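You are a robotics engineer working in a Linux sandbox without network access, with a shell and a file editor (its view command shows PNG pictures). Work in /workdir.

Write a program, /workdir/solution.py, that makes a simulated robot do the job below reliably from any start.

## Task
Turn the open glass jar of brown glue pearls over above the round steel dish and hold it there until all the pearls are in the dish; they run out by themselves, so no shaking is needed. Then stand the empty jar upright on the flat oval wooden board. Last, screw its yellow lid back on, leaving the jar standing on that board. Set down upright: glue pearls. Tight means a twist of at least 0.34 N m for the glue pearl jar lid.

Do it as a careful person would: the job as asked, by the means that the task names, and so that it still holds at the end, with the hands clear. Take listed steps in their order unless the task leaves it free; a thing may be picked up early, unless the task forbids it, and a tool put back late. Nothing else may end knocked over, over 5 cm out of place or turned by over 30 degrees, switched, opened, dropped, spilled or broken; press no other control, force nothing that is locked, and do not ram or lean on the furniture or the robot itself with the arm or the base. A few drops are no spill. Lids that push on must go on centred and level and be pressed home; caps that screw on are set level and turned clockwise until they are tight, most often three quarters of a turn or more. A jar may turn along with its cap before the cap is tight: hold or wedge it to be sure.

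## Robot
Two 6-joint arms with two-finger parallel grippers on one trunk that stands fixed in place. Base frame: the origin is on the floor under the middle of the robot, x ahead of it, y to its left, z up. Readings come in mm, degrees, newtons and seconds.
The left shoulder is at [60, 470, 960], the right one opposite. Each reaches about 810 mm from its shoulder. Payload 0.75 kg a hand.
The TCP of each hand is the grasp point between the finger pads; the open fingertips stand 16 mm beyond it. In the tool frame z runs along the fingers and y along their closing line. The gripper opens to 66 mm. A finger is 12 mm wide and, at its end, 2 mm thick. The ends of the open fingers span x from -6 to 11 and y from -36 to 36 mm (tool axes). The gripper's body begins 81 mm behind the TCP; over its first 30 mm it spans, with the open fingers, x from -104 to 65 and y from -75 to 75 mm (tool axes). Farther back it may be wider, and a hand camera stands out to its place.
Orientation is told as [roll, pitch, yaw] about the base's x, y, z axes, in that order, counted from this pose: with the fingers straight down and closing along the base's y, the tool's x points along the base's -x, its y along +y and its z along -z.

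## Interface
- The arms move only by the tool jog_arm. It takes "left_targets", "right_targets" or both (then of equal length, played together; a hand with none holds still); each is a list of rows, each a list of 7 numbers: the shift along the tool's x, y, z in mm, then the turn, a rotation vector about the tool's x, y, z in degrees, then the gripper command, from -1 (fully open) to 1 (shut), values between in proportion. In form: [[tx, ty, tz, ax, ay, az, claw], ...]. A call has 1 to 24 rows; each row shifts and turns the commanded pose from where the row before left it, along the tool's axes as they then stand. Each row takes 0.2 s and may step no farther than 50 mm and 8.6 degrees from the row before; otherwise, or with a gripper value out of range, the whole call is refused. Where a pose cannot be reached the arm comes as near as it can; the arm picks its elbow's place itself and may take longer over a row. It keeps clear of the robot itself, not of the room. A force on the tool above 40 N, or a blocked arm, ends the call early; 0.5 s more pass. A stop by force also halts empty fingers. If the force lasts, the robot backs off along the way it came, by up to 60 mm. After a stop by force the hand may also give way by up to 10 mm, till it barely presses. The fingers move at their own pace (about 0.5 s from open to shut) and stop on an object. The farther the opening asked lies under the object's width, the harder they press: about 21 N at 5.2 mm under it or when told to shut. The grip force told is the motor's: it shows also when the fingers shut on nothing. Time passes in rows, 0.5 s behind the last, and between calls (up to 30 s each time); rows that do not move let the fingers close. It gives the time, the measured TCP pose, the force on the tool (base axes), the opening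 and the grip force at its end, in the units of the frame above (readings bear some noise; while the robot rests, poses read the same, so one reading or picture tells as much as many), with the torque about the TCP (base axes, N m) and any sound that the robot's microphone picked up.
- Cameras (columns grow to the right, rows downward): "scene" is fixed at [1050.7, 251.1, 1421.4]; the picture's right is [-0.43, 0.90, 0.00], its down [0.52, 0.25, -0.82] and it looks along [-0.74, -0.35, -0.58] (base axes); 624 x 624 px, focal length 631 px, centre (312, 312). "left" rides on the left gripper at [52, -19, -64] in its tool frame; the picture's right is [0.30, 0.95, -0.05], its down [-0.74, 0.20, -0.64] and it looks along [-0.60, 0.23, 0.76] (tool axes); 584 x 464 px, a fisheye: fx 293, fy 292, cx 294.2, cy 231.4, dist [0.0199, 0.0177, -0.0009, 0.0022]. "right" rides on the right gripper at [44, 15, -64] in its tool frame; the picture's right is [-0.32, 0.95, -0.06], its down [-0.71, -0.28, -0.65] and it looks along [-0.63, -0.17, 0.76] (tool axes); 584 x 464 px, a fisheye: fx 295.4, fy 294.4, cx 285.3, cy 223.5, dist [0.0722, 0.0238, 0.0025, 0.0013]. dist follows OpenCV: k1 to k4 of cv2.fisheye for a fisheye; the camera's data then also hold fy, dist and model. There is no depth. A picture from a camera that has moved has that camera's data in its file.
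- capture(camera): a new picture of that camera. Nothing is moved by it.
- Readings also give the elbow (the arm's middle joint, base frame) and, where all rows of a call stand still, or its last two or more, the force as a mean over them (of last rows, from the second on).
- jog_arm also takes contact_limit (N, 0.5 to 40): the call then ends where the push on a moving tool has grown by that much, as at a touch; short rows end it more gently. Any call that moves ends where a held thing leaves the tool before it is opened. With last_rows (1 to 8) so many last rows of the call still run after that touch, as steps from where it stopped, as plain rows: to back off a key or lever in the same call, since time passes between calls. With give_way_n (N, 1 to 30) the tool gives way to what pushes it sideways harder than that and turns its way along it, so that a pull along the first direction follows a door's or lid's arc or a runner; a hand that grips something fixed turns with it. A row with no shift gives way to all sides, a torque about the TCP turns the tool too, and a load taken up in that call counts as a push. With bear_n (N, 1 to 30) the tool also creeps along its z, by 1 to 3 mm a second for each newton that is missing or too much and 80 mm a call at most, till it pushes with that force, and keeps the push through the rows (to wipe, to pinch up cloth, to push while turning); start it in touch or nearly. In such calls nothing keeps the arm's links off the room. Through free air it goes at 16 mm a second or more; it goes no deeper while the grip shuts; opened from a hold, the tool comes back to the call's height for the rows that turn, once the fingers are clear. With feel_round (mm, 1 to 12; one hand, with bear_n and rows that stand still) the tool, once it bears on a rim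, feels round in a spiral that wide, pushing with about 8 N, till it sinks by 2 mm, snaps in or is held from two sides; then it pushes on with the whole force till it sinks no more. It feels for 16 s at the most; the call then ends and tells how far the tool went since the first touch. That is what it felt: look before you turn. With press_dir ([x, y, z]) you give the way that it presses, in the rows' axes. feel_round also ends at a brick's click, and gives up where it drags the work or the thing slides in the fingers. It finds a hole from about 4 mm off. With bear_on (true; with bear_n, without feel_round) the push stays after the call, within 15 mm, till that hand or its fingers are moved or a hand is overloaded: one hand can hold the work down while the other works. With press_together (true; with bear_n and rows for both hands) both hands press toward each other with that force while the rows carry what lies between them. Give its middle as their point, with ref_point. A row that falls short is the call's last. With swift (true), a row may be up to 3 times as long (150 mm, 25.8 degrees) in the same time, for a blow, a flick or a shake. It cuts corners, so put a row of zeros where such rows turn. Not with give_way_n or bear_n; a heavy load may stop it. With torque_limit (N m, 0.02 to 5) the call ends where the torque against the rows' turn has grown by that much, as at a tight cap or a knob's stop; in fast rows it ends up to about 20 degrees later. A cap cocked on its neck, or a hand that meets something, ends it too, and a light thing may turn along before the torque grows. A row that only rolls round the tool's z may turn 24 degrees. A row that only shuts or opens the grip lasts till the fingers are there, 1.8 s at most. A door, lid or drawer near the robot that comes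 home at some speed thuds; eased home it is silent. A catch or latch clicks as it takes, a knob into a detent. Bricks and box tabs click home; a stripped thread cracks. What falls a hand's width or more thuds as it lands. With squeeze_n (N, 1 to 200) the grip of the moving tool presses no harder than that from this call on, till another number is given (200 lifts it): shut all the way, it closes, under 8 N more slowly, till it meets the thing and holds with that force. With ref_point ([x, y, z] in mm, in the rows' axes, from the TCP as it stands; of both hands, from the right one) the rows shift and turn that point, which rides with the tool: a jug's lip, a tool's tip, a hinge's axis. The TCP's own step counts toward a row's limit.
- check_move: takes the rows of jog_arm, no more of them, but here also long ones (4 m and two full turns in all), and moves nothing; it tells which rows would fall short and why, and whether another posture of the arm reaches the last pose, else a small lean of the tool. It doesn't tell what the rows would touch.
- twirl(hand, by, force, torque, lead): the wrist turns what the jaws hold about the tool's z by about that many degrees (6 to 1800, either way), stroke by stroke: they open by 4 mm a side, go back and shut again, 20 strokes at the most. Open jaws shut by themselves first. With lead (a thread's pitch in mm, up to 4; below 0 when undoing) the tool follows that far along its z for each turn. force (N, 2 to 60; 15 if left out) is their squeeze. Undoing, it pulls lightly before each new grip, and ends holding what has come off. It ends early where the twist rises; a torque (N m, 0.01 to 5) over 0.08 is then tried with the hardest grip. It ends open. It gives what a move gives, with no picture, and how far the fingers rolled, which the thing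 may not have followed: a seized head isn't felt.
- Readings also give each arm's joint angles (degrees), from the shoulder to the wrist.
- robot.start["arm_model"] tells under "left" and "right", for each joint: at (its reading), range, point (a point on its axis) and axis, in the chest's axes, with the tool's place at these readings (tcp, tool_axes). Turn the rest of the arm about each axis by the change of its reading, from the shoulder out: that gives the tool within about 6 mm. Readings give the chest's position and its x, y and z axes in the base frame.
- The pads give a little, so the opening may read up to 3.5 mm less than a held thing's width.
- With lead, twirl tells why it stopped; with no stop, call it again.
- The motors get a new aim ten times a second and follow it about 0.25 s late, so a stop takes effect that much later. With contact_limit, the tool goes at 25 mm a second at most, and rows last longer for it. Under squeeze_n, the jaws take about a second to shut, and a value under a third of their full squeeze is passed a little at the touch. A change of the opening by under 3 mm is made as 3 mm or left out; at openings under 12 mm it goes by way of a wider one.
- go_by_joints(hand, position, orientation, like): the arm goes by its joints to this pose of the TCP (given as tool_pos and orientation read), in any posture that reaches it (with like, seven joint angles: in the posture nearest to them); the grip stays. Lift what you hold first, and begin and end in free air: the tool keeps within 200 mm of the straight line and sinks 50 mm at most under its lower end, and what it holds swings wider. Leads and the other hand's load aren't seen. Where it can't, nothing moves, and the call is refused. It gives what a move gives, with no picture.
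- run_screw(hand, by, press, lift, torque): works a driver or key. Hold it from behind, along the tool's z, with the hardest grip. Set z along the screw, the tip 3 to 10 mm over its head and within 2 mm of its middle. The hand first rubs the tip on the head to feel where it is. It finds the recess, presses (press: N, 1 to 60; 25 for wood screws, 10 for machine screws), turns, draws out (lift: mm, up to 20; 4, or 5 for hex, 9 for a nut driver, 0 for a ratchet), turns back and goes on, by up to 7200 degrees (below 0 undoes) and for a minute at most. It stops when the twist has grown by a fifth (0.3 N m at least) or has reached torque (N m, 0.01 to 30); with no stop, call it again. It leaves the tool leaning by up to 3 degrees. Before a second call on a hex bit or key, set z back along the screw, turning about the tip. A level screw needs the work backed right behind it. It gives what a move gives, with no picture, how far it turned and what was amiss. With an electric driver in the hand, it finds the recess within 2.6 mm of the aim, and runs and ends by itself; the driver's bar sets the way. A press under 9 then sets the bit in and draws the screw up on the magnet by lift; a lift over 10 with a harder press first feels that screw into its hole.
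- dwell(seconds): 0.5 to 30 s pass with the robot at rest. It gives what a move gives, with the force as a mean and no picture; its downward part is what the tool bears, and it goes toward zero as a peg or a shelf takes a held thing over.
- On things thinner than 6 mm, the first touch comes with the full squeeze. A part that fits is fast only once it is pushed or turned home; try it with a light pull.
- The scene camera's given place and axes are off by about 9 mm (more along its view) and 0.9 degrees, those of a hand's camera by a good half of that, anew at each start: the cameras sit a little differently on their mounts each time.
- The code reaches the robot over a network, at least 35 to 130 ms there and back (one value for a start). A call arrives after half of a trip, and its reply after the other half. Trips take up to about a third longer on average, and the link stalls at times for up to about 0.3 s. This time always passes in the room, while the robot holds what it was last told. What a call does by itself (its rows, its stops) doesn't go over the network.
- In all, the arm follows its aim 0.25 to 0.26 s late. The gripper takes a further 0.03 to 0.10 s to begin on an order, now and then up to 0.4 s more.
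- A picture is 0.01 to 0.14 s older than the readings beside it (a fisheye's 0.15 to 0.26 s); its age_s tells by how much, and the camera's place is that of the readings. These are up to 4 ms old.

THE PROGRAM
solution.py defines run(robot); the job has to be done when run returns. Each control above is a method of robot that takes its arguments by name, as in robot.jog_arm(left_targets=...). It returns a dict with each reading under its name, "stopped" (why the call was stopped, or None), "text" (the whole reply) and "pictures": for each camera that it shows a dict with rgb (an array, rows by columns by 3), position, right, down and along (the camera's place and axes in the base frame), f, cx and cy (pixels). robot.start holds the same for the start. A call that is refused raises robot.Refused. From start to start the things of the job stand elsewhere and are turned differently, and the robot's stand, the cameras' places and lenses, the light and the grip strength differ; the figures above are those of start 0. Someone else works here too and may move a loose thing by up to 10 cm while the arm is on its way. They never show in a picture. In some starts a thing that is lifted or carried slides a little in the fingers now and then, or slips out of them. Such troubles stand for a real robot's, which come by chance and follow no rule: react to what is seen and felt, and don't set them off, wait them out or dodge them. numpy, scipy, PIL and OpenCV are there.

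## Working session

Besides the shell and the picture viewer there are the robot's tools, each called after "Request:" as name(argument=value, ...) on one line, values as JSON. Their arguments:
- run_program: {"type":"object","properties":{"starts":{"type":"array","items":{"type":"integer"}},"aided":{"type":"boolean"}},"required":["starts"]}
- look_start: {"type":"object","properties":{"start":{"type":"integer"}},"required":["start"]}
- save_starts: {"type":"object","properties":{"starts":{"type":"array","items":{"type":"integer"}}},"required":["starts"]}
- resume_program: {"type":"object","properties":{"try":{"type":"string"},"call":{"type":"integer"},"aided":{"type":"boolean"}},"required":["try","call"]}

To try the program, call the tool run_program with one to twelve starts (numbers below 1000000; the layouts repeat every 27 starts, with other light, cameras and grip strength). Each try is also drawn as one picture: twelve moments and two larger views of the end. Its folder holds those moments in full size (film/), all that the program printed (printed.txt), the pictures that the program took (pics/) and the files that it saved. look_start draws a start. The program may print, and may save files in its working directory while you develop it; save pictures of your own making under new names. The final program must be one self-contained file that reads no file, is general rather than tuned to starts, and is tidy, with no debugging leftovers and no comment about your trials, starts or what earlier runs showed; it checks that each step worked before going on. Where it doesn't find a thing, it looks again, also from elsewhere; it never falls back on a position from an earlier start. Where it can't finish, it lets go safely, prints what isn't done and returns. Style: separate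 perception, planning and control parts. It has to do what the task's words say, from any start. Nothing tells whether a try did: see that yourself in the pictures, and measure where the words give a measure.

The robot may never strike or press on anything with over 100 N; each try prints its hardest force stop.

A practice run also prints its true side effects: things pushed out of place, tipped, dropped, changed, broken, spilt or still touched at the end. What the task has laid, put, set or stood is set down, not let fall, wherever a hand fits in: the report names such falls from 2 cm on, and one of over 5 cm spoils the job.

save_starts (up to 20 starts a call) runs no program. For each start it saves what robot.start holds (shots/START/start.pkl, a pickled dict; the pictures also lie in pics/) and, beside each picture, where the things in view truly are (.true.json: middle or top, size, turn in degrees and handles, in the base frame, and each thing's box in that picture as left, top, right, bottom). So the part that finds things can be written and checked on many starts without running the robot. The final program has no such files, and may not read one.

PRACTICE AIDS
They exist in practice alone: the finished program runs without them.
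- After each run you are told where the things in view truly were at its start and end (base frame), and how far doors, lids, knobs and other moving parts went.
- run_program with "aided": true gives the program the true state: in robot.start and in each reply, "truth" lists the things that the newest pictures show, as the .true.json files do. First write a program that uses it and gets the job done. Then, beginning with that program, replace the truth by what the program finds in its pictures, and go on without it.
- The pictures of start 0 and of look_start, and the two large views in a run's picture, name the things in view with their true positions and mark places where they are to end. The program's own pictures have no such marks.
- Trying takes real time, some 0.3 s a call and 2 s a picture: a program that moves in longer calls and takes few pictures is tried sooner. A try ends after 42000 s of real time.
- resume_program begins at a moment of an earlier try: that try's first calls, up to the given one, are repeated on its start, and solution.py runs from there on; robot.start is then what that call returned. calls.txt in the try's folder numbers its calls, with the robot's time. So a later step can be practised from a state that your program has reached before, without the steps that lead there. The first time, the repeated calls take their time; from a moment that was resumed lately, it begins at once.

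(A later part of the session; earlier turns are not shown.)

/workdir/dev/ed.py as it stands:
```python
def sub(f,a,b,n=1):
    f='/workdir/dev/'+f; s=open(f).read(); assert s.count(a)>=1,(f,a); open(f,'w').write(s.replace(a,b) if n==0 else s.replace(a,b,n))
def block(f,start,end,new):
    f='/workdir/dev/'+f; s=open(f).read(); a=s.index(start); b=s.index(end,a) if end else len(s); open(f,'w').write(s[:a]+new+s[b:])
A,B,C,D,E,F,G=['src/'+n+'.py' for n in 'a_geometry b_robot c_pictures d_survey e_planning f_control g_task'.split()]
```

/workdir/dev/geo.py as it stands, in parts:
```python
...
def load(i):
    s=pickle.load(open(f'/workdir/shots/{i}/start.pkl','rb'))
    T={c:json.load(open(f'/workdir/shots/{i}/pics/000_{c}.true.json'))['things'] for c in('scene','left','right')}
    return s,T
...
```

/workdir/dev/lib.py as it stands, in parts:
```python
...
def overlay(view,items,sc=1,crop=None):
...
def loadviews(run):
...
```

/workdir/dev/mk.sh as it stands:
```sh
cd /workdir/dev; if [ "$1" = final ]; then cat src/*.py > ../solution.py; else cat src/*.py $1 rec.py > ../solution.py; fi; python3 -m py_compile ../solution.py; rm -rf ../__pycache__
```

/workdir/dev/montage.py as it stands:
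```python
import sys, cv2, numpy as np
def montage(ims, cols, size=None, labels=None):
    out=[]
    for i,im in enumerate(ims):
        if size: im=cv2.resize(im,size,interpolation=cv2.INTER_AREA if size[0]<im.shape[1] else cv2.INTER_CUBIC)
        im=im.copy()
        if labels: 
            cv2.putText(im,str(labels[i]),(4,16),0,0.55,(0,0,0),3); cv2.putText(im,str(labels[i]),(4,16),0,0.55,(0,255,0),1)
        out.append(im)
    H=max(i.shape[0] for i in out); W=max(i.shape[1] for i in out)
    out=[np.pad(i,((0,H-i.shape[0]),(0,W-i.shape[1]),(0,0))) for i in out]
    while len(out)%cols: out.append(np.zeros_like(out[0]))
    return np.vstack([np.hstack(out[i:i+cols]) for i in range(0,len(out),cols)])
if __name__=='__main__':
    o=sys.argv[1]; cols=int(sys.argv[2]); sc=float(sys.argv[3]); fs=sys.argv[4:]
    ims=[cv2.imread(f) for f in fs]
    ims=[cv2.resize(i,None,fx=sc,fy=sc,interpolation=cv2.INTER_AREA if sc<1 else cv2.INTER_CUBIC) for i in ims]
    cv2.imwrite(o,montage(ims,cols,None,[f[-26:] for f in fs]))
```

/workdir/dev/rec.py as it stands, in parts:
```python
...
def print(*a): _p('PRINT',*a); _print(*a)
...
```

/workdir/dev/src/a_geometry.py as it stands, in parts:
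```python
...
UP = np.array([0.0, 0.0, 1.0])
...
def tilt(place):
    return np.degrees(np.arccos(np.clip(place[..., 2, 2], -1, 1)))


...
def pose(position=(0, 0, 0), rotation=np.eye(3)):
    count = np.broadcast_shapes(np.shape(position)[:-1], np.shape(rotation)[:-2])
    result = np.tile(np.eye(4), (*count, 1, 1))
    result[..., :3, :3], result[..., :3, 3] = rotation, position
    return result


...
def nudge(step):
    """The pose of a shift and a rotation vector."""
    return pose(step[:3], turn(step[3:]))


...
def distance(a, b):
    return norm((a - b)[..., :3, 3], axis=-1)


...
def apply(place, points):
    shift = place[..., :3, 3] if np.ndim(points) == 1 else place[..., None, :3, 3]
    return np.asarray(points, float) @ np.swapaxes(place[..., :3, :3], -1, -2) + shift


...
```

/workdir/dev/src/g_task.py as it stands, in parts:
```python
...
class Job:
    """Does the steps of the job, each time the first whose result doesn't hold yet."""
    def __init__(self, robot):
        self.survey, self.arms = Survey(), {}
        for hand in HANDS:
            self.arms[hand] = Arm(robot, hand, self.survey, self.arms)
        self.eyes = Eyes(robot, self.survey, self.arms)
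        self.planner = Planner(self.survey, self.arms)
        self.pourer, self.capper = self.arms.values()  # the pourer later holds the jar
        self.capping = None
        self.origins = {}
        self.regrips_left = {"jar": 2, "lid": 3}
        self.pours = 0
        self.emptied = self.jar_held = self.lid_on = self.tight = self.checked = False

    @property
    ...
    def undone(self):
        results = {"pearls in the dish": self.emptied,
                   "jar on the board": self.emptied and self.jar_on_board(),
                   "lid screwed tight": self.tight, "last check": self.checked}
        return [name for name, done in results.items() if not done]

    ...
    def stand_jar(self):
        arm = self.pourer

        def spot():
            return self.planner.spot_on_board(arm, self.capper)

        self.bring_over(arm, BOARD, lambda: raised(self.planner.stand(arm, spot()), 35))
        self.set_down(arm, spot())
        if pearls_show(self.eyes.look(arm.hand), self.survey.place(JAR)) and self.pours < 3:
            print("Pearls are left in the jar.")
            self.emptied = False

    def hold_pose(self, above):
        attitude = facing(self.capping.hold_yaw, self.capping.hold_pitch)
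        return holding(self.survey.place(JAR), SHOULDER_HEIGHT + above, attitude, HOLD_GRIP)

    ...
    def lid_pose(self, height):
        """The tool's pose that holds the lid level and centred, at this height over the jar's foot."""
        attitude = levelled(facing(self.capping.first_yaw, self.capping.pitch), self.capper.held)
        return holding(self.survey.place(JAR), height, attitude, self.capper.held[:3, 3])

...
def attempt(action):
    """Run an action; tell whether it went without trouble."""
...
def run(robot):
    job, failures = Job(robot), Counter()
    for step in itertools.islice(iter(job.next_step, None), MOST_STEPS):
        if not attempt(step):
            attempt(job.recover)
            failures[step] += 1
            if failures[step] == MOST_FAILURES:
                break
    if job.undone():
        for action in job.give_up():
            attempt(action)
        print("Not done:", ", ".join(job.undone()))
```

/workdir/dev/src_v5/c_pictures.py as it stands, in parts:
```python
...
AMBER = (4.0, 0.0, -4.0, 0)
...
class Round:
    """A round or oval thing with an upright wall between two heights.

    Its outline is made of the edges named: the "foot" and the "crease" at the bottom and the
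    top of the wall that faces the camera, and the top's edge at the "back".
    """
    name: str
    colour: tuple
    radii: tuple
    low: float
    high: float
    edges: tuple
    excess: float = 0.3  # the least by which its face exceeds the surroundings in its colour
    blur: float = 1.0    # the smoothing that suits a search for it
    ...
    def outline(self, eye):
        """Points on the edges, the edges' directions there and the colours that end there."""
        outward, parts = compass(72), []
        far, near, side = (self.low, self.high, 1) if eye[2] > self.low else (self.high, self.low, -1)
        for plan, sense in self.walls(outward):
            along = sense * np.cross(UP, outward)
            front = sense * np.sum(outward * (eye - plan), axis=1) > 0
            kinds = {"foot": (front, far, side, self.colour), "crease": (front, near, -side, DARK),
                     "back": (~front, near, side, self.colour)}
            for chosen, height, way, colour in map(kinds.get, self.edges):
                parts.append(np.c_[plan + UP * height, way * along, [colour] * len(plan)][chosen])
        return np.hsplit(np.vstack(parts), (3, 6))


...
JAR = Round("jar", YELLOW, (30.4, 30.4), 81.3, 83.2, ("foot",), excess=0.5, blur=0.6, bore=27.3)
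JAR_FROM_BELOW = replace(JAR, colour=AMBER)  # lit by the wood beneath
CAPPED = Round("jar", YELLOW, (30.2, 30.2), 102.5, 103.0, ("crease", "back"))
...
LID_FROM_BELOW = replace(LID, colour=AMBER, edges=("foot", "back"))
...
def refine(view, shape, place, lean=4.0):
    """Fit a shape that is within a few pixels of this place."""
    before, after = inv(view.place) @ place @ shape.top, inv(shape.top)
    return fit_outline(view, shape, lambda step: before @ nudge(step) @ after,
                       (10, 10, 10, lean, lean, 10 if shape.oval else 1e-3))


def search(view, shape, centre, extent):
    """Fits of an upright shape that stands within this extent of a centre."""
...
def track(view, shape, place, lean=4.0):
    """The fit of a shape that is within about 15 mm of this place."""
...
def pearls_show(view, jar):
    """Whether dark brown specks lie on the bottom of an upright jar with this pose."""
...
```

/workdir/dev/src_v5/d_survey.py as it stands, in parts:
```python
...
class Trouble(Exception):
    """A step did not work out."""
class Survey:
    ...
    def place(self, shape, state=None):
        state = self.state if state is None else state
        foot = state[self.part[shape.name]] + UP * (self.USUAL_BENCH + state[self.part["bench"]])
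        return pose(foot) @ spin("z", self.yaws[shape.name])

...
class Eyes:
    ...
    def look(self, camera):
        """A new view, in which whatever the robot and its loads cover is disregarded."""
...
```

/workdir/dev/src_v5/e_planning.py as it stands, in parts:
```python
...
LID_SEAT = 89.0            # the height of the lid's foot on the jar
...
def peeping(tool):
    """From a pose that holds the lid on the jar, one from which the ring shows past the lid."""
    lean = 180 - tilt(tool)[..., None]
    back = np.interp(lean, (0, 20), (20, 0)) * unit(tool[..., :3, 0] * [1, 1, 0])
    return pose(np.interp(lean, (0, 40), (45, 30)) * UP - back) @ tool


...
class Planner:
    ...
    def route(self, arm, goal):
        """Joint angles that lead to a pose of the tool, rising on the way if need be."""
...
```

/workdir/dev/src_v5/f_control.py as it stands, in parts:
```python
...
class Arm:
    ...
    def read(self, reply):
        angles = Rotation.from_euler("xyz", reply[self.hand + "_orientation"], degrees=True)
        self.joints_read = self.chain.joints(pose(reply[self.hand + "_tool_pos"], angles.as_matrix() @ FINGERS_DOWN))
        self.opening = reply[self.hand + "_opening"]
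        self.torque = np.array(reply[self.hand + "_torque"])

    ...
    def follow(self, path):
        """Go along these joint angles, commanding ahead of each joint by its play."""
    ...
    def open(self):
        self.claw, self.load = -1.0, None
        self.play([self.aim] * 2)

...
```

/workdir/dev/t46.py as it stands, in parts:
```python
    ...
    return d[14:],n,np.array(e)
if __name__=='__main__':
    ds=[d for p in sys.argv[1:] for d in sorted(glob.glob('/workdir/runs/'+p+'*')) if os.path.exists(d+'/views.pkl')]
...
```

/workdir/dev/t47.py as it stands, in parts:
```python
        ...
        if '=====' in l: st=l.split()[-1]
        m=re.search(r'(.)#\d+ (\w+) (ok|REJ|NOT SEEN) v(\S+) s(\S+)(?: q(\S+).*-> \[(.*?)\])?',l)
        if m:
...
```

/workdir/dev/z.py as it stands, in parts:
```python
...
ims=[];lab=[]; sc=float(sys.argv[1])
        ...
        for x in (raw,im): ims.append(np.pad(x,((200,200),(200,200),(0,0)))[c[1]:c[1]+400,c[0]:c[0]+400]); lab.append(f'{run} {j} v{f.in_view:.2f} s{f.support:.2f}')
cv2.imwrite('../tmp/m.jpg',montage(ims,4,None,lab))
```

```bash
cd /workdir/dev; awk '/===== hold_jar/{f=1} /===== screw/{f=0} f' ../runs/039_start69/dbg.txt | grep -E "below|relax|load|shut|lower" | cut -c1-135
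```

```text
[81] relax r t121  [413.2  75.7 914.1] F [-4 -1  0] w [66.0, 66.0] jar[413, 83, 877]y65t0 lid[432, 312, 813]y-45t0
[92] lower r t130 10.24 [414.2  75.5 900.9] F [ 2 -3 18] w [66.0, 66.0] jar[413, 83, 877]y64t0 lid[432, 312, 813]y-45t0
[93] shut r t131  [414.2  75.5 900.9] F [ 2 -1 17] w [66.0, 65.6] jar[413, 84, 877]y64t0 lid[432, 312, 813]y-45t0
[103] shut l t144  [435.8 309.4 821.7] F [ 2 -3  9] w [59.2, 65.6] jar[413, 84, 877]y64t0 lid[431, 312, 813]y-45t0
[104]   l#43 load lid ok w59.2 slid-1.8 [3.4 0.  2.2] pitch 89.5 roll -0.0 tilt 0.4 lid[431, 312, 813]y-45t0
[106]   l#44 load lid ok w59.2 slid-1.8 [3.4 0.1 2.2] pitch 89.5 roll -0.0 tilt 0.6 lid[432, 313, 858]y-45t0
[109]   l#46 load lid ok w59.2 slid-1.7 [3.4 0.2 2.3] pitch 89.9 roll 0.1 tilt 1.3 lid[425, 100, 966]y31t2
[115]   l#50 load lid ok w59.2 slid-1.7 [3.4 0.2 2.3] pitch 89.7 roll 0.2 tilt 0.3 lid[412, 83, 942]y30t1
[116]   r#51 below s1.00 [ -0.9  -2.2 107.5] tilt 3.1 true [ -1.   -1.  106.5] 1 F [-16.5, 16.9, -5.2]
[122]   r#52 below s1.00 [  1.4  -0.2 101.5] tilt 1.0 true [ 0.   1.  99.5] 2 F [-10.4, 12.5, -1.8]
[132]   r#53 below s1.00 [ -0.9  -0.3 100.9] tilt 1.1 true [ -1.    2.  100.5] 3 F [-6.7, 6.1, 1.3]
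[135]   r#54 below s1.00 [ -0.5   0.4 101. ] tilt 0.5 true [  0.    2.  101.5] 4 F [18.8, -18.0, 2.9]
[137]   r#55 below s1.00 [ -0.3   0.  100.3] tilt 1.0 true [ 0.   2.  99.5] 4 F [4.0, -2.3, 5.8]
[139]   r#56 below s1.00 [-0.1 -0.5 98. ] tilt 0.9 true [ 0.   1.  97.5] 3 F [-15.5, 16.1, -4.6]
[141]   r#57 below s1.00 [-0.2 -0.4 96.7] tilt 0.1 true [ 0.   1.  96.5] 3 F [-16.5, 15.1, -4.2]
[143]   r#58 below s1.00 [ 0.3 -0.5 96.7] tilt 0.6 true [ 0.   1.  96.5] 3 F [1.8, -2.6, 6.2]
[145]   r#59 below s1.00 [ 0.7 -0.7 95.7] tilt 1.9 true [ 1.   2.  95.5] 4 F [16.7, -16.7, 3.7]
[147]   r#60 below s1.00 [ 0.5 -0.4 96.4] tilt 0.9 true [ 0.   2.  96.5] 4 F [15.1, -17.1, 5.1]
[149]   r#61 below s0.98 [ 0.5 -0.1 96.6] tilt 0.8 true [ 0.   2.  96.5] 4 F [14.0, -13.8, 6.1]
[151]   r#62 below s1.00 [ 0.1  0.2 96.7] tilt 0.1 true [ 0.   2.  96.5] 3 F [-12.7, 15.8, -1.2]
[153]   r#63 below s1.00 [ 0.2 -0.3 96.3] tilt 0.5 true [ 0.   2.  96.5] 4 F [9.4, -10.2, 15.6]
[155]   r#64 below s0.98 [ 0.2 -0.5 95.7] tilt 2.7 true [ 0.   2.  95.5] 5 F [16.1, -16.5, 5.4]
[157]   r#65 below s0.98 [ 0.4 -0.5 95.8] tilt 2.2 true [ 0.   2.  95.5] 4 F [8.4, -6.3, 1.5]
[159]   r#66 below s0.98 [ 0.3  0.  96.7] tilt 1.1 true [ 0.   2.  96.5] 4 F [15.2, -16.5, 6.5]
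[161]   r#67 below s0.98 [ 0.3  0.3 96.9] tilt 1.1 true [ 0.   2.  96.5] 4 F [-11.0, 13.2, 2.6]
[163]   r#68 below s0.98 [ 0.2  0.2 96.5] tilt 0.4 true [ 0.   2.  96.5] 4 F [-11.4, 14.4, 4.9]
[164] relax l t190  [412.2  84.1 937.3] F [-3  2 -2] w [59.2, 65.6] jar[413, 84, 877]y64t0 lid[413, 86, 931]y29t5
[166]   l#69 load lid ok w59.2 slid-1.9 [2.5 0.1 2.2] pitch 83.1 roll -0.9 tilt 5.1 lid[413, 86, 942]y29t5
[167]   r#70 below s0.96 [ -0.1  -0.4 106.6] tilt 2.3 true [  0.    2.  106.5] 5 F [0.8, 0.5, -8.3]
[174]   r#71 below s0.96 [  0.3   0.1 101.6] tilt 1.1 true [  0.    2.  101.5] 3 F [-1.4, 0.4, -8.3]
[176]   r#72 below s0.98 [ 1.2 -0.2 98.7] tilt 1.6 true [ 0.   2.  97.5] 3 F [16.0, -18.3, 4.6]
[178]   r#73 below s0.96 [-0.4 -0.6 96.2] tilt 0.2 true [ 0.   2.  96.5] 4 F [15.3, -19.7, 1.8]
[180]   r#74 below s0.98 [-0.  -0.6 95.6] tilt 0.6 true [-1.   2.  95.5] 4 F [16.2, -19.4, 3.8]
[182]   r#75 below s0.98 [-0.1 -0.5 95.8] tilt 0.9 true [-1.   2.  95.5] 4 F [1.5, -3.0, 0.1]
[184]   r#76 below s0.94 [-0.4 -1.1 95.3] tilt 0.3 true [-1.   2.  95.5] 4 F [-13.8, 14.8, -3.0]
[186]   r#77 below s0.98 [-0.3 -0.4 95.9] tilt 0.6 true [-1.   2.  95.5] 4 F [-6.9, 7.7, 1.8]
[188]   r#78 below s0.96 [-0.4 -0.6 95.7] tilt 0.9 true [-1.   2.  96.5] 4 F [-16.0, 15.4, -0.9]
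[190]   r#79 below s0.96 [-0.2 -0.6 96.3] tilt 0.6 true [ 0.   2.  96.5] 4 F [-16.4, 14.5, -0.8]
[192]   r#80 below s0.94 [-0.  -0.5 96.3] tilt 1.0 true [ 0.   2.  96.5] 4 F [1.8, -4.8, 8.5]
[194]   r#81 below s0.96 [ 0.3 -0.8 95.5] tilt 1.2 true [ 0.   2.  95.5] 4 F [14.2, -17.3, 6.7]
[196]   r#82 below s1.00 [-0.1 -0.5 96. ] tilt 0.9 true [-1.   2.  95.5] 4 F [14.7, -20.3, 5.1]
[198]   r#83 below s0.98 [-0.1 -0.3 96. ] tilt 0.8 true [-1.   2.  95.5] 4 F [0.0, -0.3, -1.2]
[200]   r#84 below s0.96 [-0.  -0.4 95.9] tilt 0.3 true [-1.   2.  96.5] 3 F [-13.5, 14.1, 0.7]
[202]   r#85 below s0.96 [-0.1 -0.6 95.8] tilt 1.0 true [-1.   2.  96.5] 4 F [9.2, -14.0, 15.2]
[203] relax l t215  [411.6  83.6 937.5] F [ 5 -7  3] w [59.2, 65.6] jar[413, 84, 877]y64t0 lid[412, 86, 932]y29t4
[205]   l#86 load lid ok w59.2 slid-1.9 [2.4 0.  2.2] pitch 83.0 roll -0.9 tilt 4.5 lid[413, 88, 942]y30t4
[206]   r#87 below s0.96 [  0.8   1.7 107.3] tilt 2.1 true [  0.    4.  106.5] 4 F [-0.1, -0.2, -8.8]
[209]   r#88 below s0.98 [ -0.8  -1.  101. ] tilt 0.8 true [-2.   1.  99.5] 3 F [3.5, -2.5, 6.5]
[213]   r#89 below s0.98 [ 0.5 -0.1 99.6] tilt 1.3 true [ 0.   2.  99.5] 4 F [-1.7, 4.0, -7.4]
[215]   r#90 below s0.96 [-0.6 -1.1 99.1] tilt 0.2 true [-1.   1.  99.5] 4 F [1.4, -3.8, 5.7]
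[217]   r#91 below s0.96 [-0.3 -0.8 97.7] tilt 0.8 true [-1.   2.  97.5] 4 F [5.1, -7.2, 5.3]
[219]   r#92 below s0.98 [ 0.5 -0.5 95.7] tilt 0.8 true [ 0.   2.  96.5] 4 F [-0.1, 1.2, 6.5]
[221]   r#93 below s0.96 [ 0.7 -0.5 95.6] tilt 0.2 true [ 0.   2.  96.5] 4 F [-13.7, 16.6, -1.3]
[223]   r#94 below s0.98 [ 0.9 -0.1 95.9] tilt 1.4 true [ 0.   2.  95.5] 4 F [12.7, -14.0, 9.1]
[225]   r#95 below s0.98 [ 0.3 -0.2 95.7] tilt 2.4 true [ 0.   2.  95.5] 5 F [11.3, -12.6, 12.7]
[227]   r#96 below s0.98 [ 0.5 -0.4 95.8] tilt 1.0 true [ 0.   2.  96.5] 5 F [-2.2, 5.4, 5.0]
[229]   r#97 below s0.98 [ 0.1 -0.2 96. ] tilt 0.4 true [ 0.   3.  96.5] 4 F [-11.2, 15.4, 0.8]
[231]   r#98 below s0.96 [ 0.1 -0.1 96. ] tilt 0.1 true [ 0.   3.  96.5] 4 F [-10.9, 14.8, -0.2]
[233]   r#99 below s0.96 [ 0.1  0.  96.2] tilt 0.5 true [ 0.   2.  96.5] 4 F [8.2, -8.9, 6.6]
[235]   r#100 below s0.96 [ 0.   0.  96.2] tilt 0.8 true [-1.   2.  96.5] 4 F [14.9, -18.5, 7.6]
[237]   r#101 below s1.00 [ 0.  -0.1 96.1] tilt 0.4 true [-1.   2.  96.5] 4 F [9.6, -9.5, 9.2]
[239]   r#102 below s0.98 [ 0.1 -0.  96.4] tilt 0.4 true [-1.   2.  96.5] 4 F [-10.7, 14.4, 1.8]
[241]   r#103 below s0.98 [-0.1  0.2 96.5] tilt 0.5 true [-1.   2.  96.5] 4 F [-13.0, 16.9, 2.5]
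[242] relax l t241  [410.5  84.4 938.1] F [-7 10 -7] w [59.2, 65.6] jar[413, 85, 877]y64t0 lid[412, 87, 932]y29t4
[244]   l#104 load lid ok w59.2 slid-2.2 [ 1.8 -0.3  2. ] pitch 79.1 roll -1.7 tilt 3.7 lid[412, 86, 942]y28t4
[245]   r#105 below s0.96 [ -0.1   0.9 105.5] tilt 4.2 true [ -1.    1.  106.5] 4 F [1.1, 0.5, -9.5]
[255]   r#106 below s0.98 [ 0.8  0.4 99.9] tilt 1.7 true [  0.    0.  100.5] 0 F [11.5, -15.2, 4.3]
[258]   r#107 below s0.98 [ -0.2   0.5 100.9] tilt 0.7 true [  0.    1.  101.5] 1 F [14.6, -18.3, 0.7]
[260]   r#108 below s0.98 [ -0.2  -0.3 100.9] tilt 0.9 true [ -1.   -1.  101.5] 1 F [-0.3, 0.9, 4.2]
[262]   r#109 below s1.00 [-0.3 -1.2 98.2] tilt 1.1 true [-1.  -1.  98.5] 1 F [-16.0, 18.7, -4.5]
[264]   r#110 below s0.96 [-0.2 -0.9 97. ] tilt 0.1 true [ 0.   0.  96.5] 0 F [-15.4, 19.0, -4.9]
[266]   r#111 below s0.96 [-0.2  0.  91.2] tilt 1.0 true [ 0.   0.  91.5] 0 F [2.6, -4.7, 4.6]
[268]   r#112 below s1.00 [ 0.1 -0.8 90.6] tilt 0.7 true [ 0.   0.  91.5] 0 F [0.6, -1.0, 4.3]
[270]   r#113 below s1.00 [-0.3  0.1 88.3] tilt 8.6 true [ 0.   0.  89.5] 0 F [-15.6, 20.9, -5.5]
[272]   r#114 below s1.00 [-0.1 -0.7 90.5] tilt 1.1 true [-1.   0.  89.5] 1 F [14.9, -21.1, 6.0]
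```

```bash
cd /workdir/dev; cat z.py; python3 - <<'E'
from lib import *
V,ev=loadviews('039_69'); ims=[]
for i in (51,54,62,106,113,114):
    v=V[i]; seen=v.ev[-1][3]
    # view.place was re-based on the ring
    L=pickle.load(open('/workdir/runs/039_start69/log.pkl','rb')) if i==51 else L
    import re
    jarline=[l for l in open('/workdir/runs/039_start69/dbg.txt') if ' jar ok v' in l and int(l[1:l.index(']')])<116][-1]
    P=np.array([float(x) for x in re.search(r'-> \[(.*?)\]',jarline)[1].split()])
    ring=refine(v,JAR_FROM_BELOW,pose(P)) ; ringseen=inv(v.place)@pose(P)
    ims.append(overlay(v,[(JAR,ringseen),(LID_FROM_BELOW,seen)],2,290))
cv2.imwrite('../tmp/m.jpg',montage(ims,3,None,['51','54','62','106','113','114']))
E
```

```text
from lib import *
# zoom on tracked fits: scale run:idx,...
ims=[];lab=[]; sc=float(sys.argv[1])
for a in sys.argv[2:]:
    run,ix=a.split(':'); V,_=loadviews(run)
    for j in map(int,ix.split(',')):
        v=V[j]; e=v.ev[0]; sh=globals()[e[2]]; f=track(v,sh,v.place@e[3])
        pts,px,n,col=v.trace(sh,f.seen); ed,clear=find_edges(v,px,n,col,1.5); ok=clear&(norm(ed-px,axis=1)<1.3)
        k=340/np.ptp(px,axis=0).max()*sc
        im=cv2.resize(v.picture['rgb'][...,::-1],None,fx=k,fy=k,interpolation=cv2.INTER_CUBIC); raw=im.copy()
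        for u,o in zip(px,ok): cv2.circle(im,tuple(np.round(((u+.5)*k-.5)*16).astype(int).tolist()),20,(255,0,0) if o else (0,0,255),-1,cv2.LINE_AA,4)
        c=(px.mean(0)*k).astype(int)
        for x in (raw,im): ims.append(np.pad(x,((200,200),(200,200),(0,0)))[c[1]:c[1]+400,c[0]:c[0]+400]); lab.append(f'{run} {j} v{f.in_view:.2f} s{f.support:.2f}')
cv2.imwrite('../tmp/m.jpg',montage(ims,4,None,lab))
```

View /workdir/tmp/m.jpg

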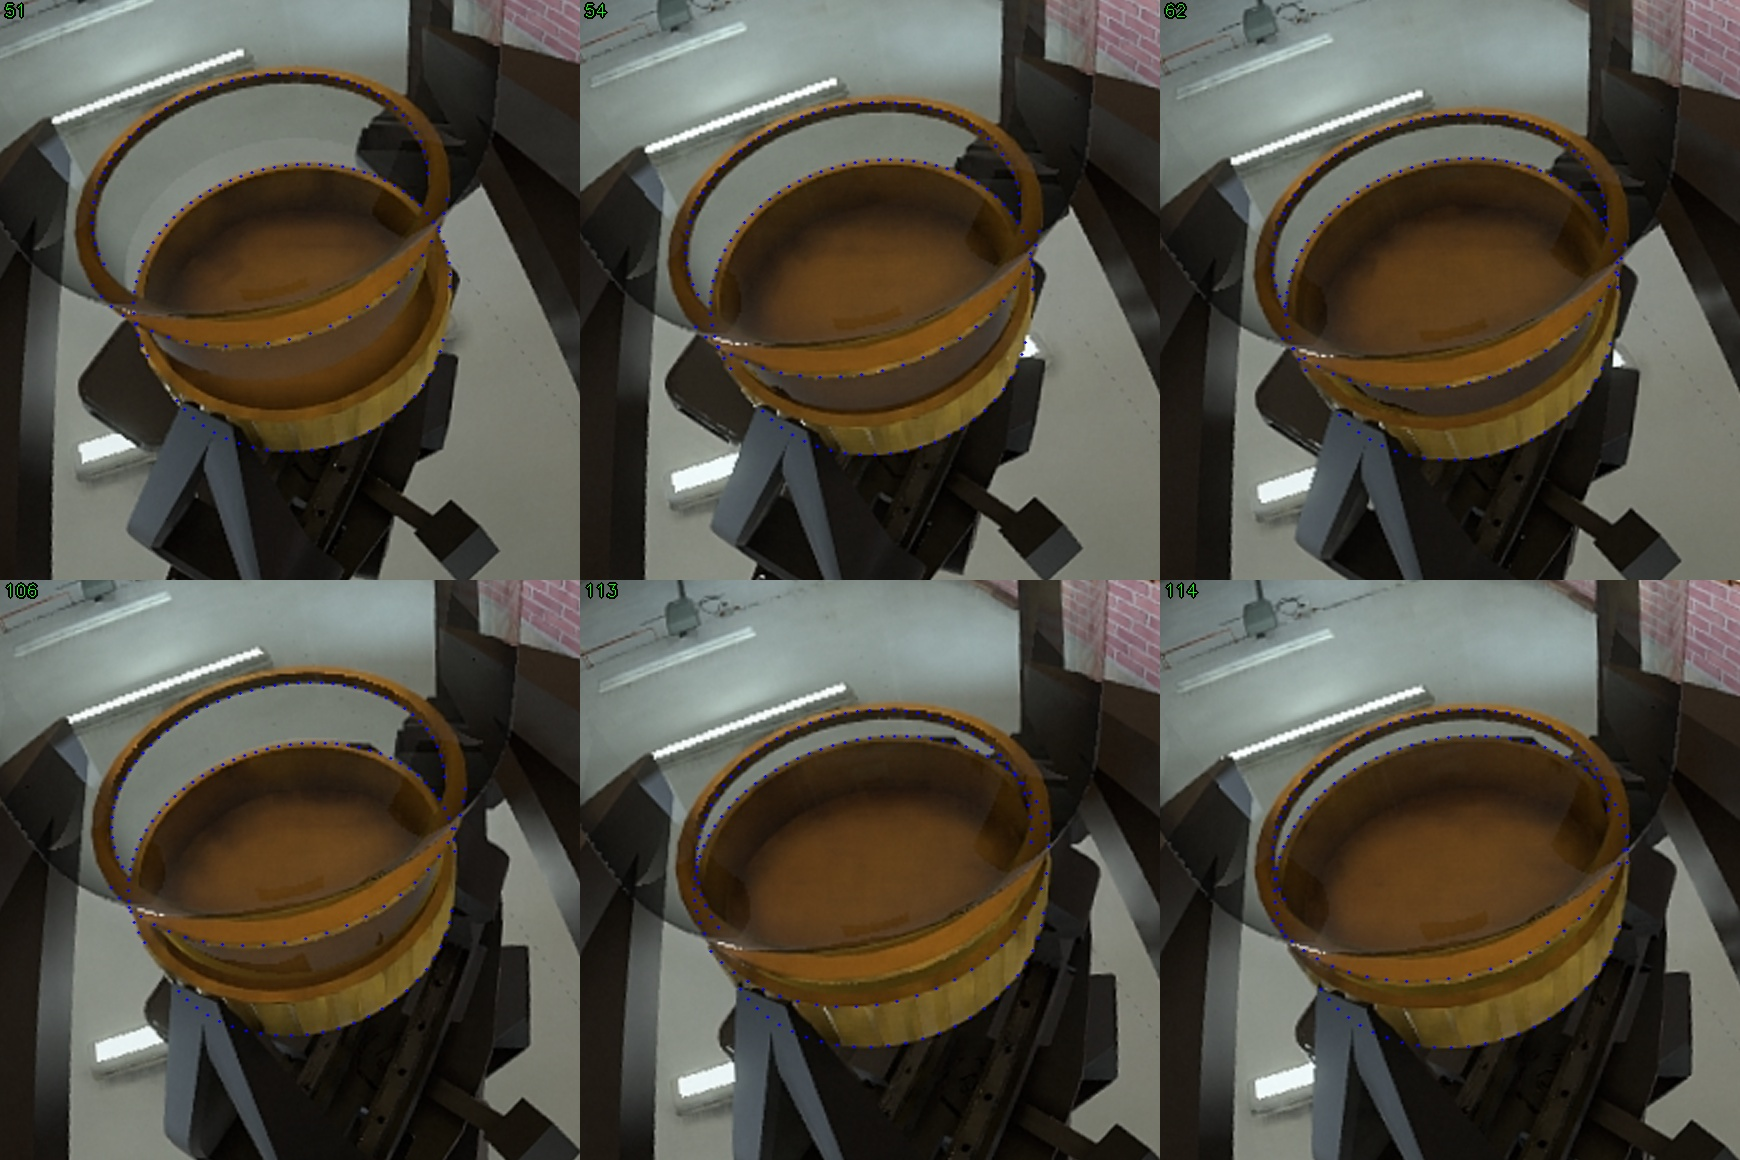

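```bash
cd /workdir/dev; cat > t50.py <<'E'
from lib import *
import re,collections
from multiprocessing import Pool
class OuterBack(Round):
    def outline(s,eye):
        a=Round.outline(s,eye); b=Round.outline(Round(**{**vars(s),'bore':0.0,'edges':('back',)}),eye)
        return [np.vstack(x) for x in zip(a,b)]
VAR={'foot':replace(JAR_FROM_BELOW,edges=('foot',),bore=27.3),'both':replace(JAR_FROM_BELOW,edges=('foot','back'),bore=27.3),'outer':replace(JAR_FROM_BELOW,edges=('foot','back'),bore=0.0),'f+ob':OuterBack(**vars(replace(JAR_FROM_BELOW,edges=('foot',),bore=27.3)))}
def one(d):
    run=d.split('/')[-1].replace('_start','_'); V,ev=loadviews(run); rows=[]; P=None; prev={}
    L=[]
    for l in open(d+'/dbg.txt'):
        m=re.search(r' (\w)#(\d+) jar (ok|NOT|REJ)',l)
        if m: prev[m[1]]=int(m[2])
        if ' jar ok v' in l: P=np.array([float(x) for x in re.search(r'-> \[(.*?)\]',l)[1].split()])
        m=re.search(r' (\w)#(\d+) below s(\S+) .*true \[(.*?)\] (\d+)',l)
        if m and float(m[3])>0.82: L.append((int(m[2]),prev[m[1]],P,np.array(m[4].split(),float),int(m[5])))
    for i,j,P,tr,tt in L[::max(1,len(L)//5)]:
        v=V[i]; v.depth=np.where(V[j].depth==0,0,np.inf).astype(np.float32); lid=v.ev[-1][3]; r=[]
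        for k,sh in VAR.items():
            f=track(v,sh,pose(P)); X=inv(f.seen)@lid
            r.append([*(apply(X,UP*7.5)-UP*7.5-tr),tilt(X)-tt,f.support,*f.seen[:3,3]])
        rows.append(r)
    return run,np.array(rows)
if __name__=='__main__':
    ds=[d for d in sorted(glob.glob('/workdir/runs/03[1-9]_*')) if ' below ' in open(d+'/dbg.txt').read()]
    R=dict(Pool(2).map(one,ds)); pickle.dump(R,open('../tmp/t50.pkl','wb'))
    A=np.concatenate([r for r in R.values() if len(r)]); np.set_printoptions(precision=2,suppress=True)
    for n,k in enumerate(VAR):
        a=A[:,n]; e=norm(a[:,:2],axis=1); M={r:norm(x[:,n,:2].mean(0)) for r,x in R.items() if len(x)}
        print(k,len(a),'mean',a[:,:4].mean(0),'sd',a[:,:4].std(0),'sup',np.percentile(a[:,4],[0,5,50]),'runbias',np.percentile(list(M.values()),[50,90,100]),[(r,round(M[r],1)) for r in sorted(M,key=M.get)[-4:]])
E
time OMP_NUM_THREADS=1 python3 t50.py
```

```text
foot 559 mean [-0.1  -0.18 -0.19  0.01] sd [0.55 0.62 0.8  1.  ] sup [0.62 0.79 0.96] runbias [0.46 0.83 1.76] [('038_62', np.float64(1.0)), ('033_22', np.float64(1.1)), ('031_10', np.float64(1.4)), ('039_69', np.float64(1.8))]
both 559 mean [-0.1  -0.02 -0.41  0.11] sd [0.5  0.57 0.75 0.81] sup [0.61 0.71 0.84] runbias [0.39 0.72 1.09] [('037_56', np.float64(0.9)), ('038_62', np.float64(1.0)), ('038_53', np.float64(1.0)), ('033_22', np.float64(1.1))]
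outer 559 mean [-0.15 -0.15 -6.01  0.16] sd [0.65 0.8  7.77 0.9 ] sup [0.61 0.81 0.94] runbias [0.53 0.95 1.57] [('033_22', np.float64(1.1)), ('039_73', np.float64(1.2)), ('039_69', np.float64(1.2)), ('031_0', np.float64(1.6))]
f+ob 559 mean [-0.12 -0.08 -0.43  0.1 ] sd [0.5  0.56 0.74 0.81] sup [0.71 0.8  0.95] runbias [0.4  0.72 1.12] [('037_56', np.float64(0.9)), ('038_53', np.float64(1.0)), ('033_22', np.float64(1.1)), ('038_62', np.float64(1.1))]
real	4m58.671s
user	9m21.149s
sys	0m22.057s
```

```bash
cd /workdir/dev; cat > /tmp/e.py <<'E'
from ed import *
sub(C,'''top of the wall that faces the camera, and the top's edge at the "back".
''','''top of the wall that faces the camera, and the top's edge at the "back". Of a bore, only
    the foot counts. Seen from below, top and bottom change parts.
''')
sub(C,'map(kinds.get, self.edges):','map(kinds.get, self.edges if sense > 0 else ["foot"]):')
sub(C,'replace(JAR, colour=AMBER)','replace(JAR, colour=AMBER, edges=("foot", "back"))')
sub(G,'''            attempt(job.recover)
''','''            if not attempt(job.recover):
                attempt(job.recover)
''')
E
PYTHONPATH=. python3 /tmp/e.py; cat > t51.py <<'E'
from lib import *
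from multiprocessing import Pool
def one(d):
    run=d.split('/')[-1].replace('_start','_'); V,ev=loadviews(run); rows=[]
    for e in [e for e in ev if e[2]=='JAR_FROM_BELOW'][:7]:
        v=V[e[0]]; F=[track(v,sh,v.place@e[3]@nudge([2,-2,1,1,-1,0])) for sh in (replace(JAR_FROM_BELOW,edges=('foot',)),JAR_FROM_BELOW)]
        rows.append((run,e[0],norm((e[3]@JAR.top)[:3,3]),F[0].support,F[1].support,F[1].in_view,distance(*[f.seen@JAR.top for f in F])))
    return rows
R=sum(Pool(2).map(one,sorted(glob.glob('/workdir/runs/03[6-9]_*'))),[]); A=np.array([r[2:] for r in R]); np.set_printoptions(precision=2,suppress=True)
for lo,hi in((0,95),(95,125),(125,400)):
    a=A[(A[:,0]>lo)&(A[:,0]<hi)]; print(lo,len(a)); print(np.percentile(a[:,1:],[0,5,50,95,100],axis=0).T)
print([(r[0],r[1],*np.round(r[2:],2).tolist()) for r in R if r[4]<0.72])
E
time OMP_NUM_THREADS=1 python3 t51.py
```

```text
0 192
[[0.63 0.75 0.91 1.   1.  ]
 [0.79 0.83 0.92 1.   1.  ]
 [0.71 0.73 0.91 0.95 0.97]
 [0.04 0.07 0.2  1.66 3.33]]
95 69
[[0.74 0.83 0.94 1.   1.  ]
 [0.79 0.83 0.94 0.99 1.  ]
 [0.79 0.93 1.   1.   1.  ]
 [0.07 0.12 0.23 0.61 1.37]]
125 61
[[ 0.12  0.24  0.9   1.    1.  ]
 [ 0.06  0.19  0.9   0.98  1.  ]
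 [ 1.    1.    1.    1.    1.  ]
 [ 0.05  0.13  0.74 30.68 37.55]]
[('036_44', 26, 147.88, 0.71, 0.7, 1.0, 0.41), ('038_54', 34, 139.87, 0.75, 0.69, 1.0, 0.42), ('039_61', 34, 145.24, 0.54, 0.34, 1.0, 33.32), ('039_63', 33, 140.49, 0.44, 0.36, 1.0, 29.13), ('039_64', 52, 144.61, 0.31, 0.31, 1.0, 23.18), ('039_68', 33, 147.91, 0.14, 0.09, 1.0, 30.22), ('039_69', 33, 144.73, 0.21, 0.19, 1.0, 15.82), ('039_70', 34, 145.44, 0.12, 0.06, 1.0, 30.68), ('039_71', 41, 150.55, 0.34, 0.31, 1.0, 37.55), ('039_72', 58, 147.1, 0.24, 0.19, 1.0, 22.03), ('039_73', 33, 148.94, 0.27, 0.27, 1.0, 20.99), ('039_74', 33, 142.4, 0.61, 0.45, 1.0, 0.27), ('039_75', 33, 137.97, 0.39, 0.42, 1.0, 31.61)]
real	1m11.927s
user	2m10.919s
sys	0m5.247s
```

```bash
cd /workdir/dev; cat > /tmp/e.py <<'E'
from ed import *
sub(G,'''        self.emptied = self.jar_held = self.lid_on = self.tight = self.checked = False
''','''        self.poured = self.seen_empty = self.jar_held = self.lid_on = self.tight = self.checked = False
''')
block(G,'''        if pearls_show(''','''    def hold_pose''','''        self.seen_empty = not pearls_show(self.eyes.look(arm.hand), self.survey.place(JAR))
        if not self.seen_empty and self.pours < 3:
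            print("Pearls are left in the jar; pouring again.")
            self.poured = False

''')
sub(G,'''{"pearls in the dish": self.emptied,''','''{"jar poured out": self.poured, "jar seen empty": self.seen_empty,''')
sub(G,'self.emptied','self.poured',0)
E
PYTHONPATH=. python3 /tmp/e.py; cat > x/drop.py <<'E'
_Dr=set()
_pour0=Job.pour
def _pour1(s):
    _pour0(s)
    if s.poured and 'jar' not in _Dr:
        _Dr.add('jar'); s.pourer.open(); raise Trouble('TEST jar let go over the dish')
Job.pour=_pour1
_tl0=Job.take_lid
def _tl1(s):
    _tl0(s)
    if s.capper.load and 'lid' not in _Dr:
        _Dr.add('lid'); r=s.planner.route(s.capper,peeping(s.lid_pose(LID_SEAT))); s.capper.follow(r[:int(len(r)*0.4)]); s.capper.open(); raise Trouble('TEST lid let go on the way')
Job.take_lid=_tl1
E
sh mk.sh x/drop.py
```

```text
(no output)
```

Request:
run_program(starts=[69,76,77,79,80,82,83,84], aided=true)

```text
start 69: the program ran to its end; ended at 424 s after 229 calls; force stops 0; side effects: pearl jar tipped; spilled 3 ml or g; something was spilt; picture: runs/040_start69/film.png
truly, at the start (base frame, mm): glue pearl jar middle [380.0, -167.0, 855.0], turned 69.0 degrees; screw dish middle [547.0, -187.0, 824.0], turned -22.0 degrees; oval beech plaque middle [412.0, 81.0, 817.0], turned 45.0 degrees; glue pearl jar lid middle [432.0, 312.0, 813.0], turned -45.0 degrees; turner wax stick middle [579.0, 70.0, 816.0], turned 49.0 degrees
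truly, at the end (base frame, mm): screw dish middle [546.0, -192.0, 824.0], turned -1.0 degrees; oval beech plaque middle [412.0, 81.0, 817.0], turned 45.0 degrees; glue pearl jar lid middle [432.0, 312.0, 813.0], turned -45.0 degrees; crepe rubber cleaning stick middle [602.0, 362.0, 823.0], turned 106.0 degrees; turner wax stick middle [579.0, 70.0, 816.0], turned 49.0 degrees
Trouble: stopped in row 8 (right hand): the held thing left the tool; the commanded pose is now the measured one
Trouble: TEST jar let go over the dish
Trouble: not found: jar
Trouble: not found: jar
Trouble: not found: jar
Trouble: not found: jar
Trouble: not found: jar
Not done: jar seen empty, jar on the board, lid screwed tight, last check

start 76: the program ran to its end; ended at 423 s after 229 calls; force stops 1, the hardest at 40 N; side effects: pearl jar tipped; spilled 53 ml or g; screw dish was pushed out of place; something was spilt; picture: runs/040_start76/film.png
truly, at the start (base frame, mm): glue pearl jar middle [334.0, 23.0, 857.0], turned -48.0 degrees; screw dish middle [337.0, -140.0, 826.0], turned -52.0 degrees; oval beech plaque middle [383.0, 178.0, 819.0], turned 22.0 degrees; glue pearl jar lid middle [424.0, 293.0, 815.0], turned -29.0 degrees; turner wax stick middle [582.0, 131.0, 818.0], turned 61.0 degrees
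truly, at the end (base frame, mm): screw dish middle [-2.0, -708.0, 26.0], turned -7.0 degrees; oval beech plaque middle [383.0, 178.0, 819.0], turned 22.0 degrees; glue pearl jar lid middle [423.0, 293.0, 815.0], turned -35.0 degrees; turner wax stick middle [582.0, 131.0, 818.0], turned 61.0 degrees; crepe rubber cleaning stick middle [593.0, 421.0, 825.0], turned 94.0 degrees
Trouble: stopped in row 6 (right hand): the held thing left the tool; the commanded pose is now the measured one
Trouble: stopped in row 2 (right hand): the force on the tool passed its limit at 40 N (the readings are from after the stop); the commanded pose is now the measured one
Trouble: not found: jar
Trouble: not found: jar
Trouble: not found: jar
Trouble: not found: jar
Trouble: not found: jar
Not done: jar seen empty, jar on the board, lid screwed tight, last check

start 77: the program ran to its end; ended at 1210 s after 1291 calls; force stops 0; side effects: none; picture: runs/040_start77/film.png
truly, at the start (base frame, mm): glue pearl jar middle [539.0, -76.0, 850.0], turned -20.0 degrees; screw dish middle [560.0, -238.0, 819.0], turned -98.0 degrees; oval beech plaque middle [493.0, 83.0, 812.0], turned 74.0 degrees; glue pearl jar lid middle [441.0, 229.0, 809.0], turned -38.0 degrees; crepe rubber cleaning stick middle [645.0, 275.0, 819.0], turned 64.0 degrees
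truly, at the end (base frame, mm): 
Trouble: TEST jar let go over the dish
Trouble: not found: jar
Trouble: not found: jar
Trouble: not found: jar
Trouble: TEST lid let go on the way
Trouble: the lid doesn't sit on the jar's neck
Trouble: the lid doesn't sit on the jar's neck
Trouble: the lid doesn't sit on the jar's neck
Trouble: the lid doesn't sit on the jar's neck
Trouble: the lid doesn't sit on the jar's neck
Not done: lid screwed tight, last check

start 79: the program ran to its end; ended at 395 s after 202 calls; force stops 0; side effects: pearl jar tipped; spilled 10 ml or g; something was spilt; picture: runs/040_start79/film.png
truly, at the start (base frame, mm): glue pearl jar middle [452.0, -61.0, 848.0], turned 83.0 degrees; screw dish middle [521.0, -241.0, 817.0], turned -126.0 degrees; oval beech plaque middle [402.0, 129.0, 810.0], turned -34.0 degrees; glue pearl jar lid middle [463.0, 240.0, 807.0], turned -44.0 degrees; turner wax stick middle [577.0, -9.0, 809.0], turned 113.0 degrees
truly, at the end (base frame, mm): glue pearl jar middle [840.0, -592.0, 35.0], turned -3.0 degrees; screw dish middle [519.0, -239.0, 817.0], turned -124.0 degrees; oval beech plaque middle [402.0, 129.0, 810.0], turned -34.0 degrees; glue pearl jar lid middle [463.0, 240.0, 807.0], turned -44.0 degrees; crepe rubber cleaning stick middle [589.0, 336.0, 817.0], turned 110.0 degrees; turner wax stick middle [577.0, -9.0, 809.0], turned 113.0 degrees
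Trouble: TEST jar let go over the dish
Trouble: not found: jar
Trouble: not found: jar
Trouble: not found: jar
Trouble: not found: jar
Trouble: not found: jar
Not done: jar seen empty, jar on the board, lid screwed tight, last check

start 80: the program ran to its end; ended at 347 s after 289 calls; force stops 0; side effects: none; picture: runs/040_start80/film.png
truly, at the start (base frame, mm): glue pearl jar middle [272.0, -76.0, 849.0], turned -16.0 degrees; screw dish middle [521.0, -302.0, 818.0], turned 89.0 degrees; oval beech plaque middle [348.0, 67.0, 811.0], turned 140.0 degrees; glue pearl jar lid middle [460.0, 181.0, 807.0], turned 46.0 degrees; crepe rubber cleaning stick middle [583.0, 180.0, 817.0], turned 122.0 degrees; turner wax stick middle [565.0, -41.0, 810.0], turned 93.0 degrees
truly, at the end (base frame, mm): glue pearl jar middle [351.0, 72.0, 871.0], turned -28.0 degrees; screw dish middle [521.0, -302.0, 818.0], turned 89.0 degrees; oval beech plaque middle [347.0, 67.0, 811.0], turned 140.0 degrees; glue pearl jar lid middle [351.0, 72.0, 916.0], turned -48.0 degrees; crepe rubber cleaning stick middle [583.0, 180.0, 817.0], turned 122.0 degrees; turner wax stick middle [565.0, -41.0, 810.0], turned 93.0 degrees
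Trouble: TEST jar let go over the dish
Trouble: TEST lid let go on the way

start 82: the program ran to its end; ended at 378 s after 198 calls; force stops 0; side effects: pearl jar tipped; spilled 5 ml or g; something was spilt; picture: runs/040_start82/film.png
truly, at the start (base frame, mm): glue pearl jar middle [336.0, -169.0, 847.0], turned 7.0 degrees; screw dish middle [458.0, -231.0, 816.0], turned 113.0 degrees; oval beech plaque middle [453.0, 75.0, 809.0], turned 111.0 degrees; glue pearl jar lid middle [418.0, 257.0, 805.0], turned -52.0 degrees; turner wax stick middle [566.0, -13.0, 808.0], turned 142.0 degrees
truly, at the end (base frame, mm): glue pearl jar middle [473.0, -226.0, 852.0], turned -39.0 degrees; screw dish middle [461.0, -231.0, 816.0], turned 105.0 degrees; oval beech plaque middle [453.0, 75.0, 809.0], turned 111.0 degrees; glue pearl jar lid middle [418.0, 257.0, 805.0], turned -52.0 degrees; crepe rubber cleaning stick middle [625.0, 268.0, 815.0], turned 96.0 degrees; turner wax stick middle [566.0, -13.0, 808.0], turned 142.0 degrees
Trouble: TEST jar let go over the dish
Trouble: not found: jar
Trouble: not found: jar
Trouble: not found: jar
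Trouble: not found: jar
Trouble: not found: jar
Not done: jar seen empty, jar on the board, lid screwed tight, last check

start 83: the program ran to its end; ended at 390 s after 199 calls; force stops 0; side effects: pearl jar tipped; picture: runs/040_start83/film.png
truly, at the start (base frame, mm): glue pearl jar middle [436.0, -104.0, 842.0], turned -97.0 degrees; screw dish middle [477.0, -255.0, 811.0], turned -63.0 degrees; oval beech plaque middle [347.0, 20.0, 804.0], turned 92.0 degrees; glue pearl jar lid middle [459.0, 175.0, 800.0], turned 2.0 degrees; turner wax stick middle [520.0, -55.0, 803.0], turned 97.0 degrees; crepe rubber cleaning stick middle [579.0, 200.0, 810.0], turned 65.0 degrees
truly, at the end (base frame, mm): glue pearl jar middle [506.0, -257.0, 856.0], turned -99.0 degrees; screw dish middle [477.0, -255.0, 811.0], turned -63.0 degrees; oval beech plaque middle [347.0, 20.0, 804.0], turned 92.0 degrees; glue pearl jar lid middle [459.0, 175.0, 800.0], turned 2.0 degrees; crepe rubber cleaning stick middle [579.0, 200.0, 810.0], turned 65.0 degrees; turner wax stick middle [520.0, -55.0, 803.0], turned 97.0 degrees
Trouble: TEST jar let go over the dish
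Trouble: not found: jar
Trouble: not found: jar
Trouble: not found: jar
Trouble: not found: jar
Trouble: not found: jar
Not done: jar seen empty, jar on the board, lid screwed tight, last check

start 84: the program ran to its end; ended at 389 s after 201 calls; force stops 0; side effects: pearl jar tipped; spilled 3 ml or g; something was spilt; picture: runs/040_start84/film.png
truly, at the start (base frame, mm): glue pearl jar middle [353.0, -141.0, 840.0], turned -137.0 degrees; screw dish middle [634.0, -245.0, 809.0], turned 67.0 degrees; oval beech plaque middle [505.0, 99.0, 802.0], turned -10.0 degrees; glue pearl jar lid middle [432.0, 208.0, 799.0], turned -9.0 degrees; turner wax stick middle [621.0, 32.0, 801.0], turned 83.0 degrees
truly, at the end (base frame, mm): glue pearl jar middle [612.0, -234.0, 848.0], turned -138.0 degrees; screw dish middle [627.0, -243.0, 809.0], turned 63.0 degrees; oval beech plaque middle [505.0, 99.0, 802.0], turned -10.0 degrees; glue pearl jar lid middle [432.0, 208.0, 799.0], turned -9.0 degrees; crepe rubber cleaning stick middle [601.0, 268.0, 809.0], turned 76.0 degrees
Trouble: TEST jar let go over the dish
Trouble: not found: jar
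Trouble: not found: jar
Trouble: not found: jar
Trouble: not found: jar
Trouble: not found: jar
Not done: jar seen empty, jar on the board, lid screwed tight, last check
```

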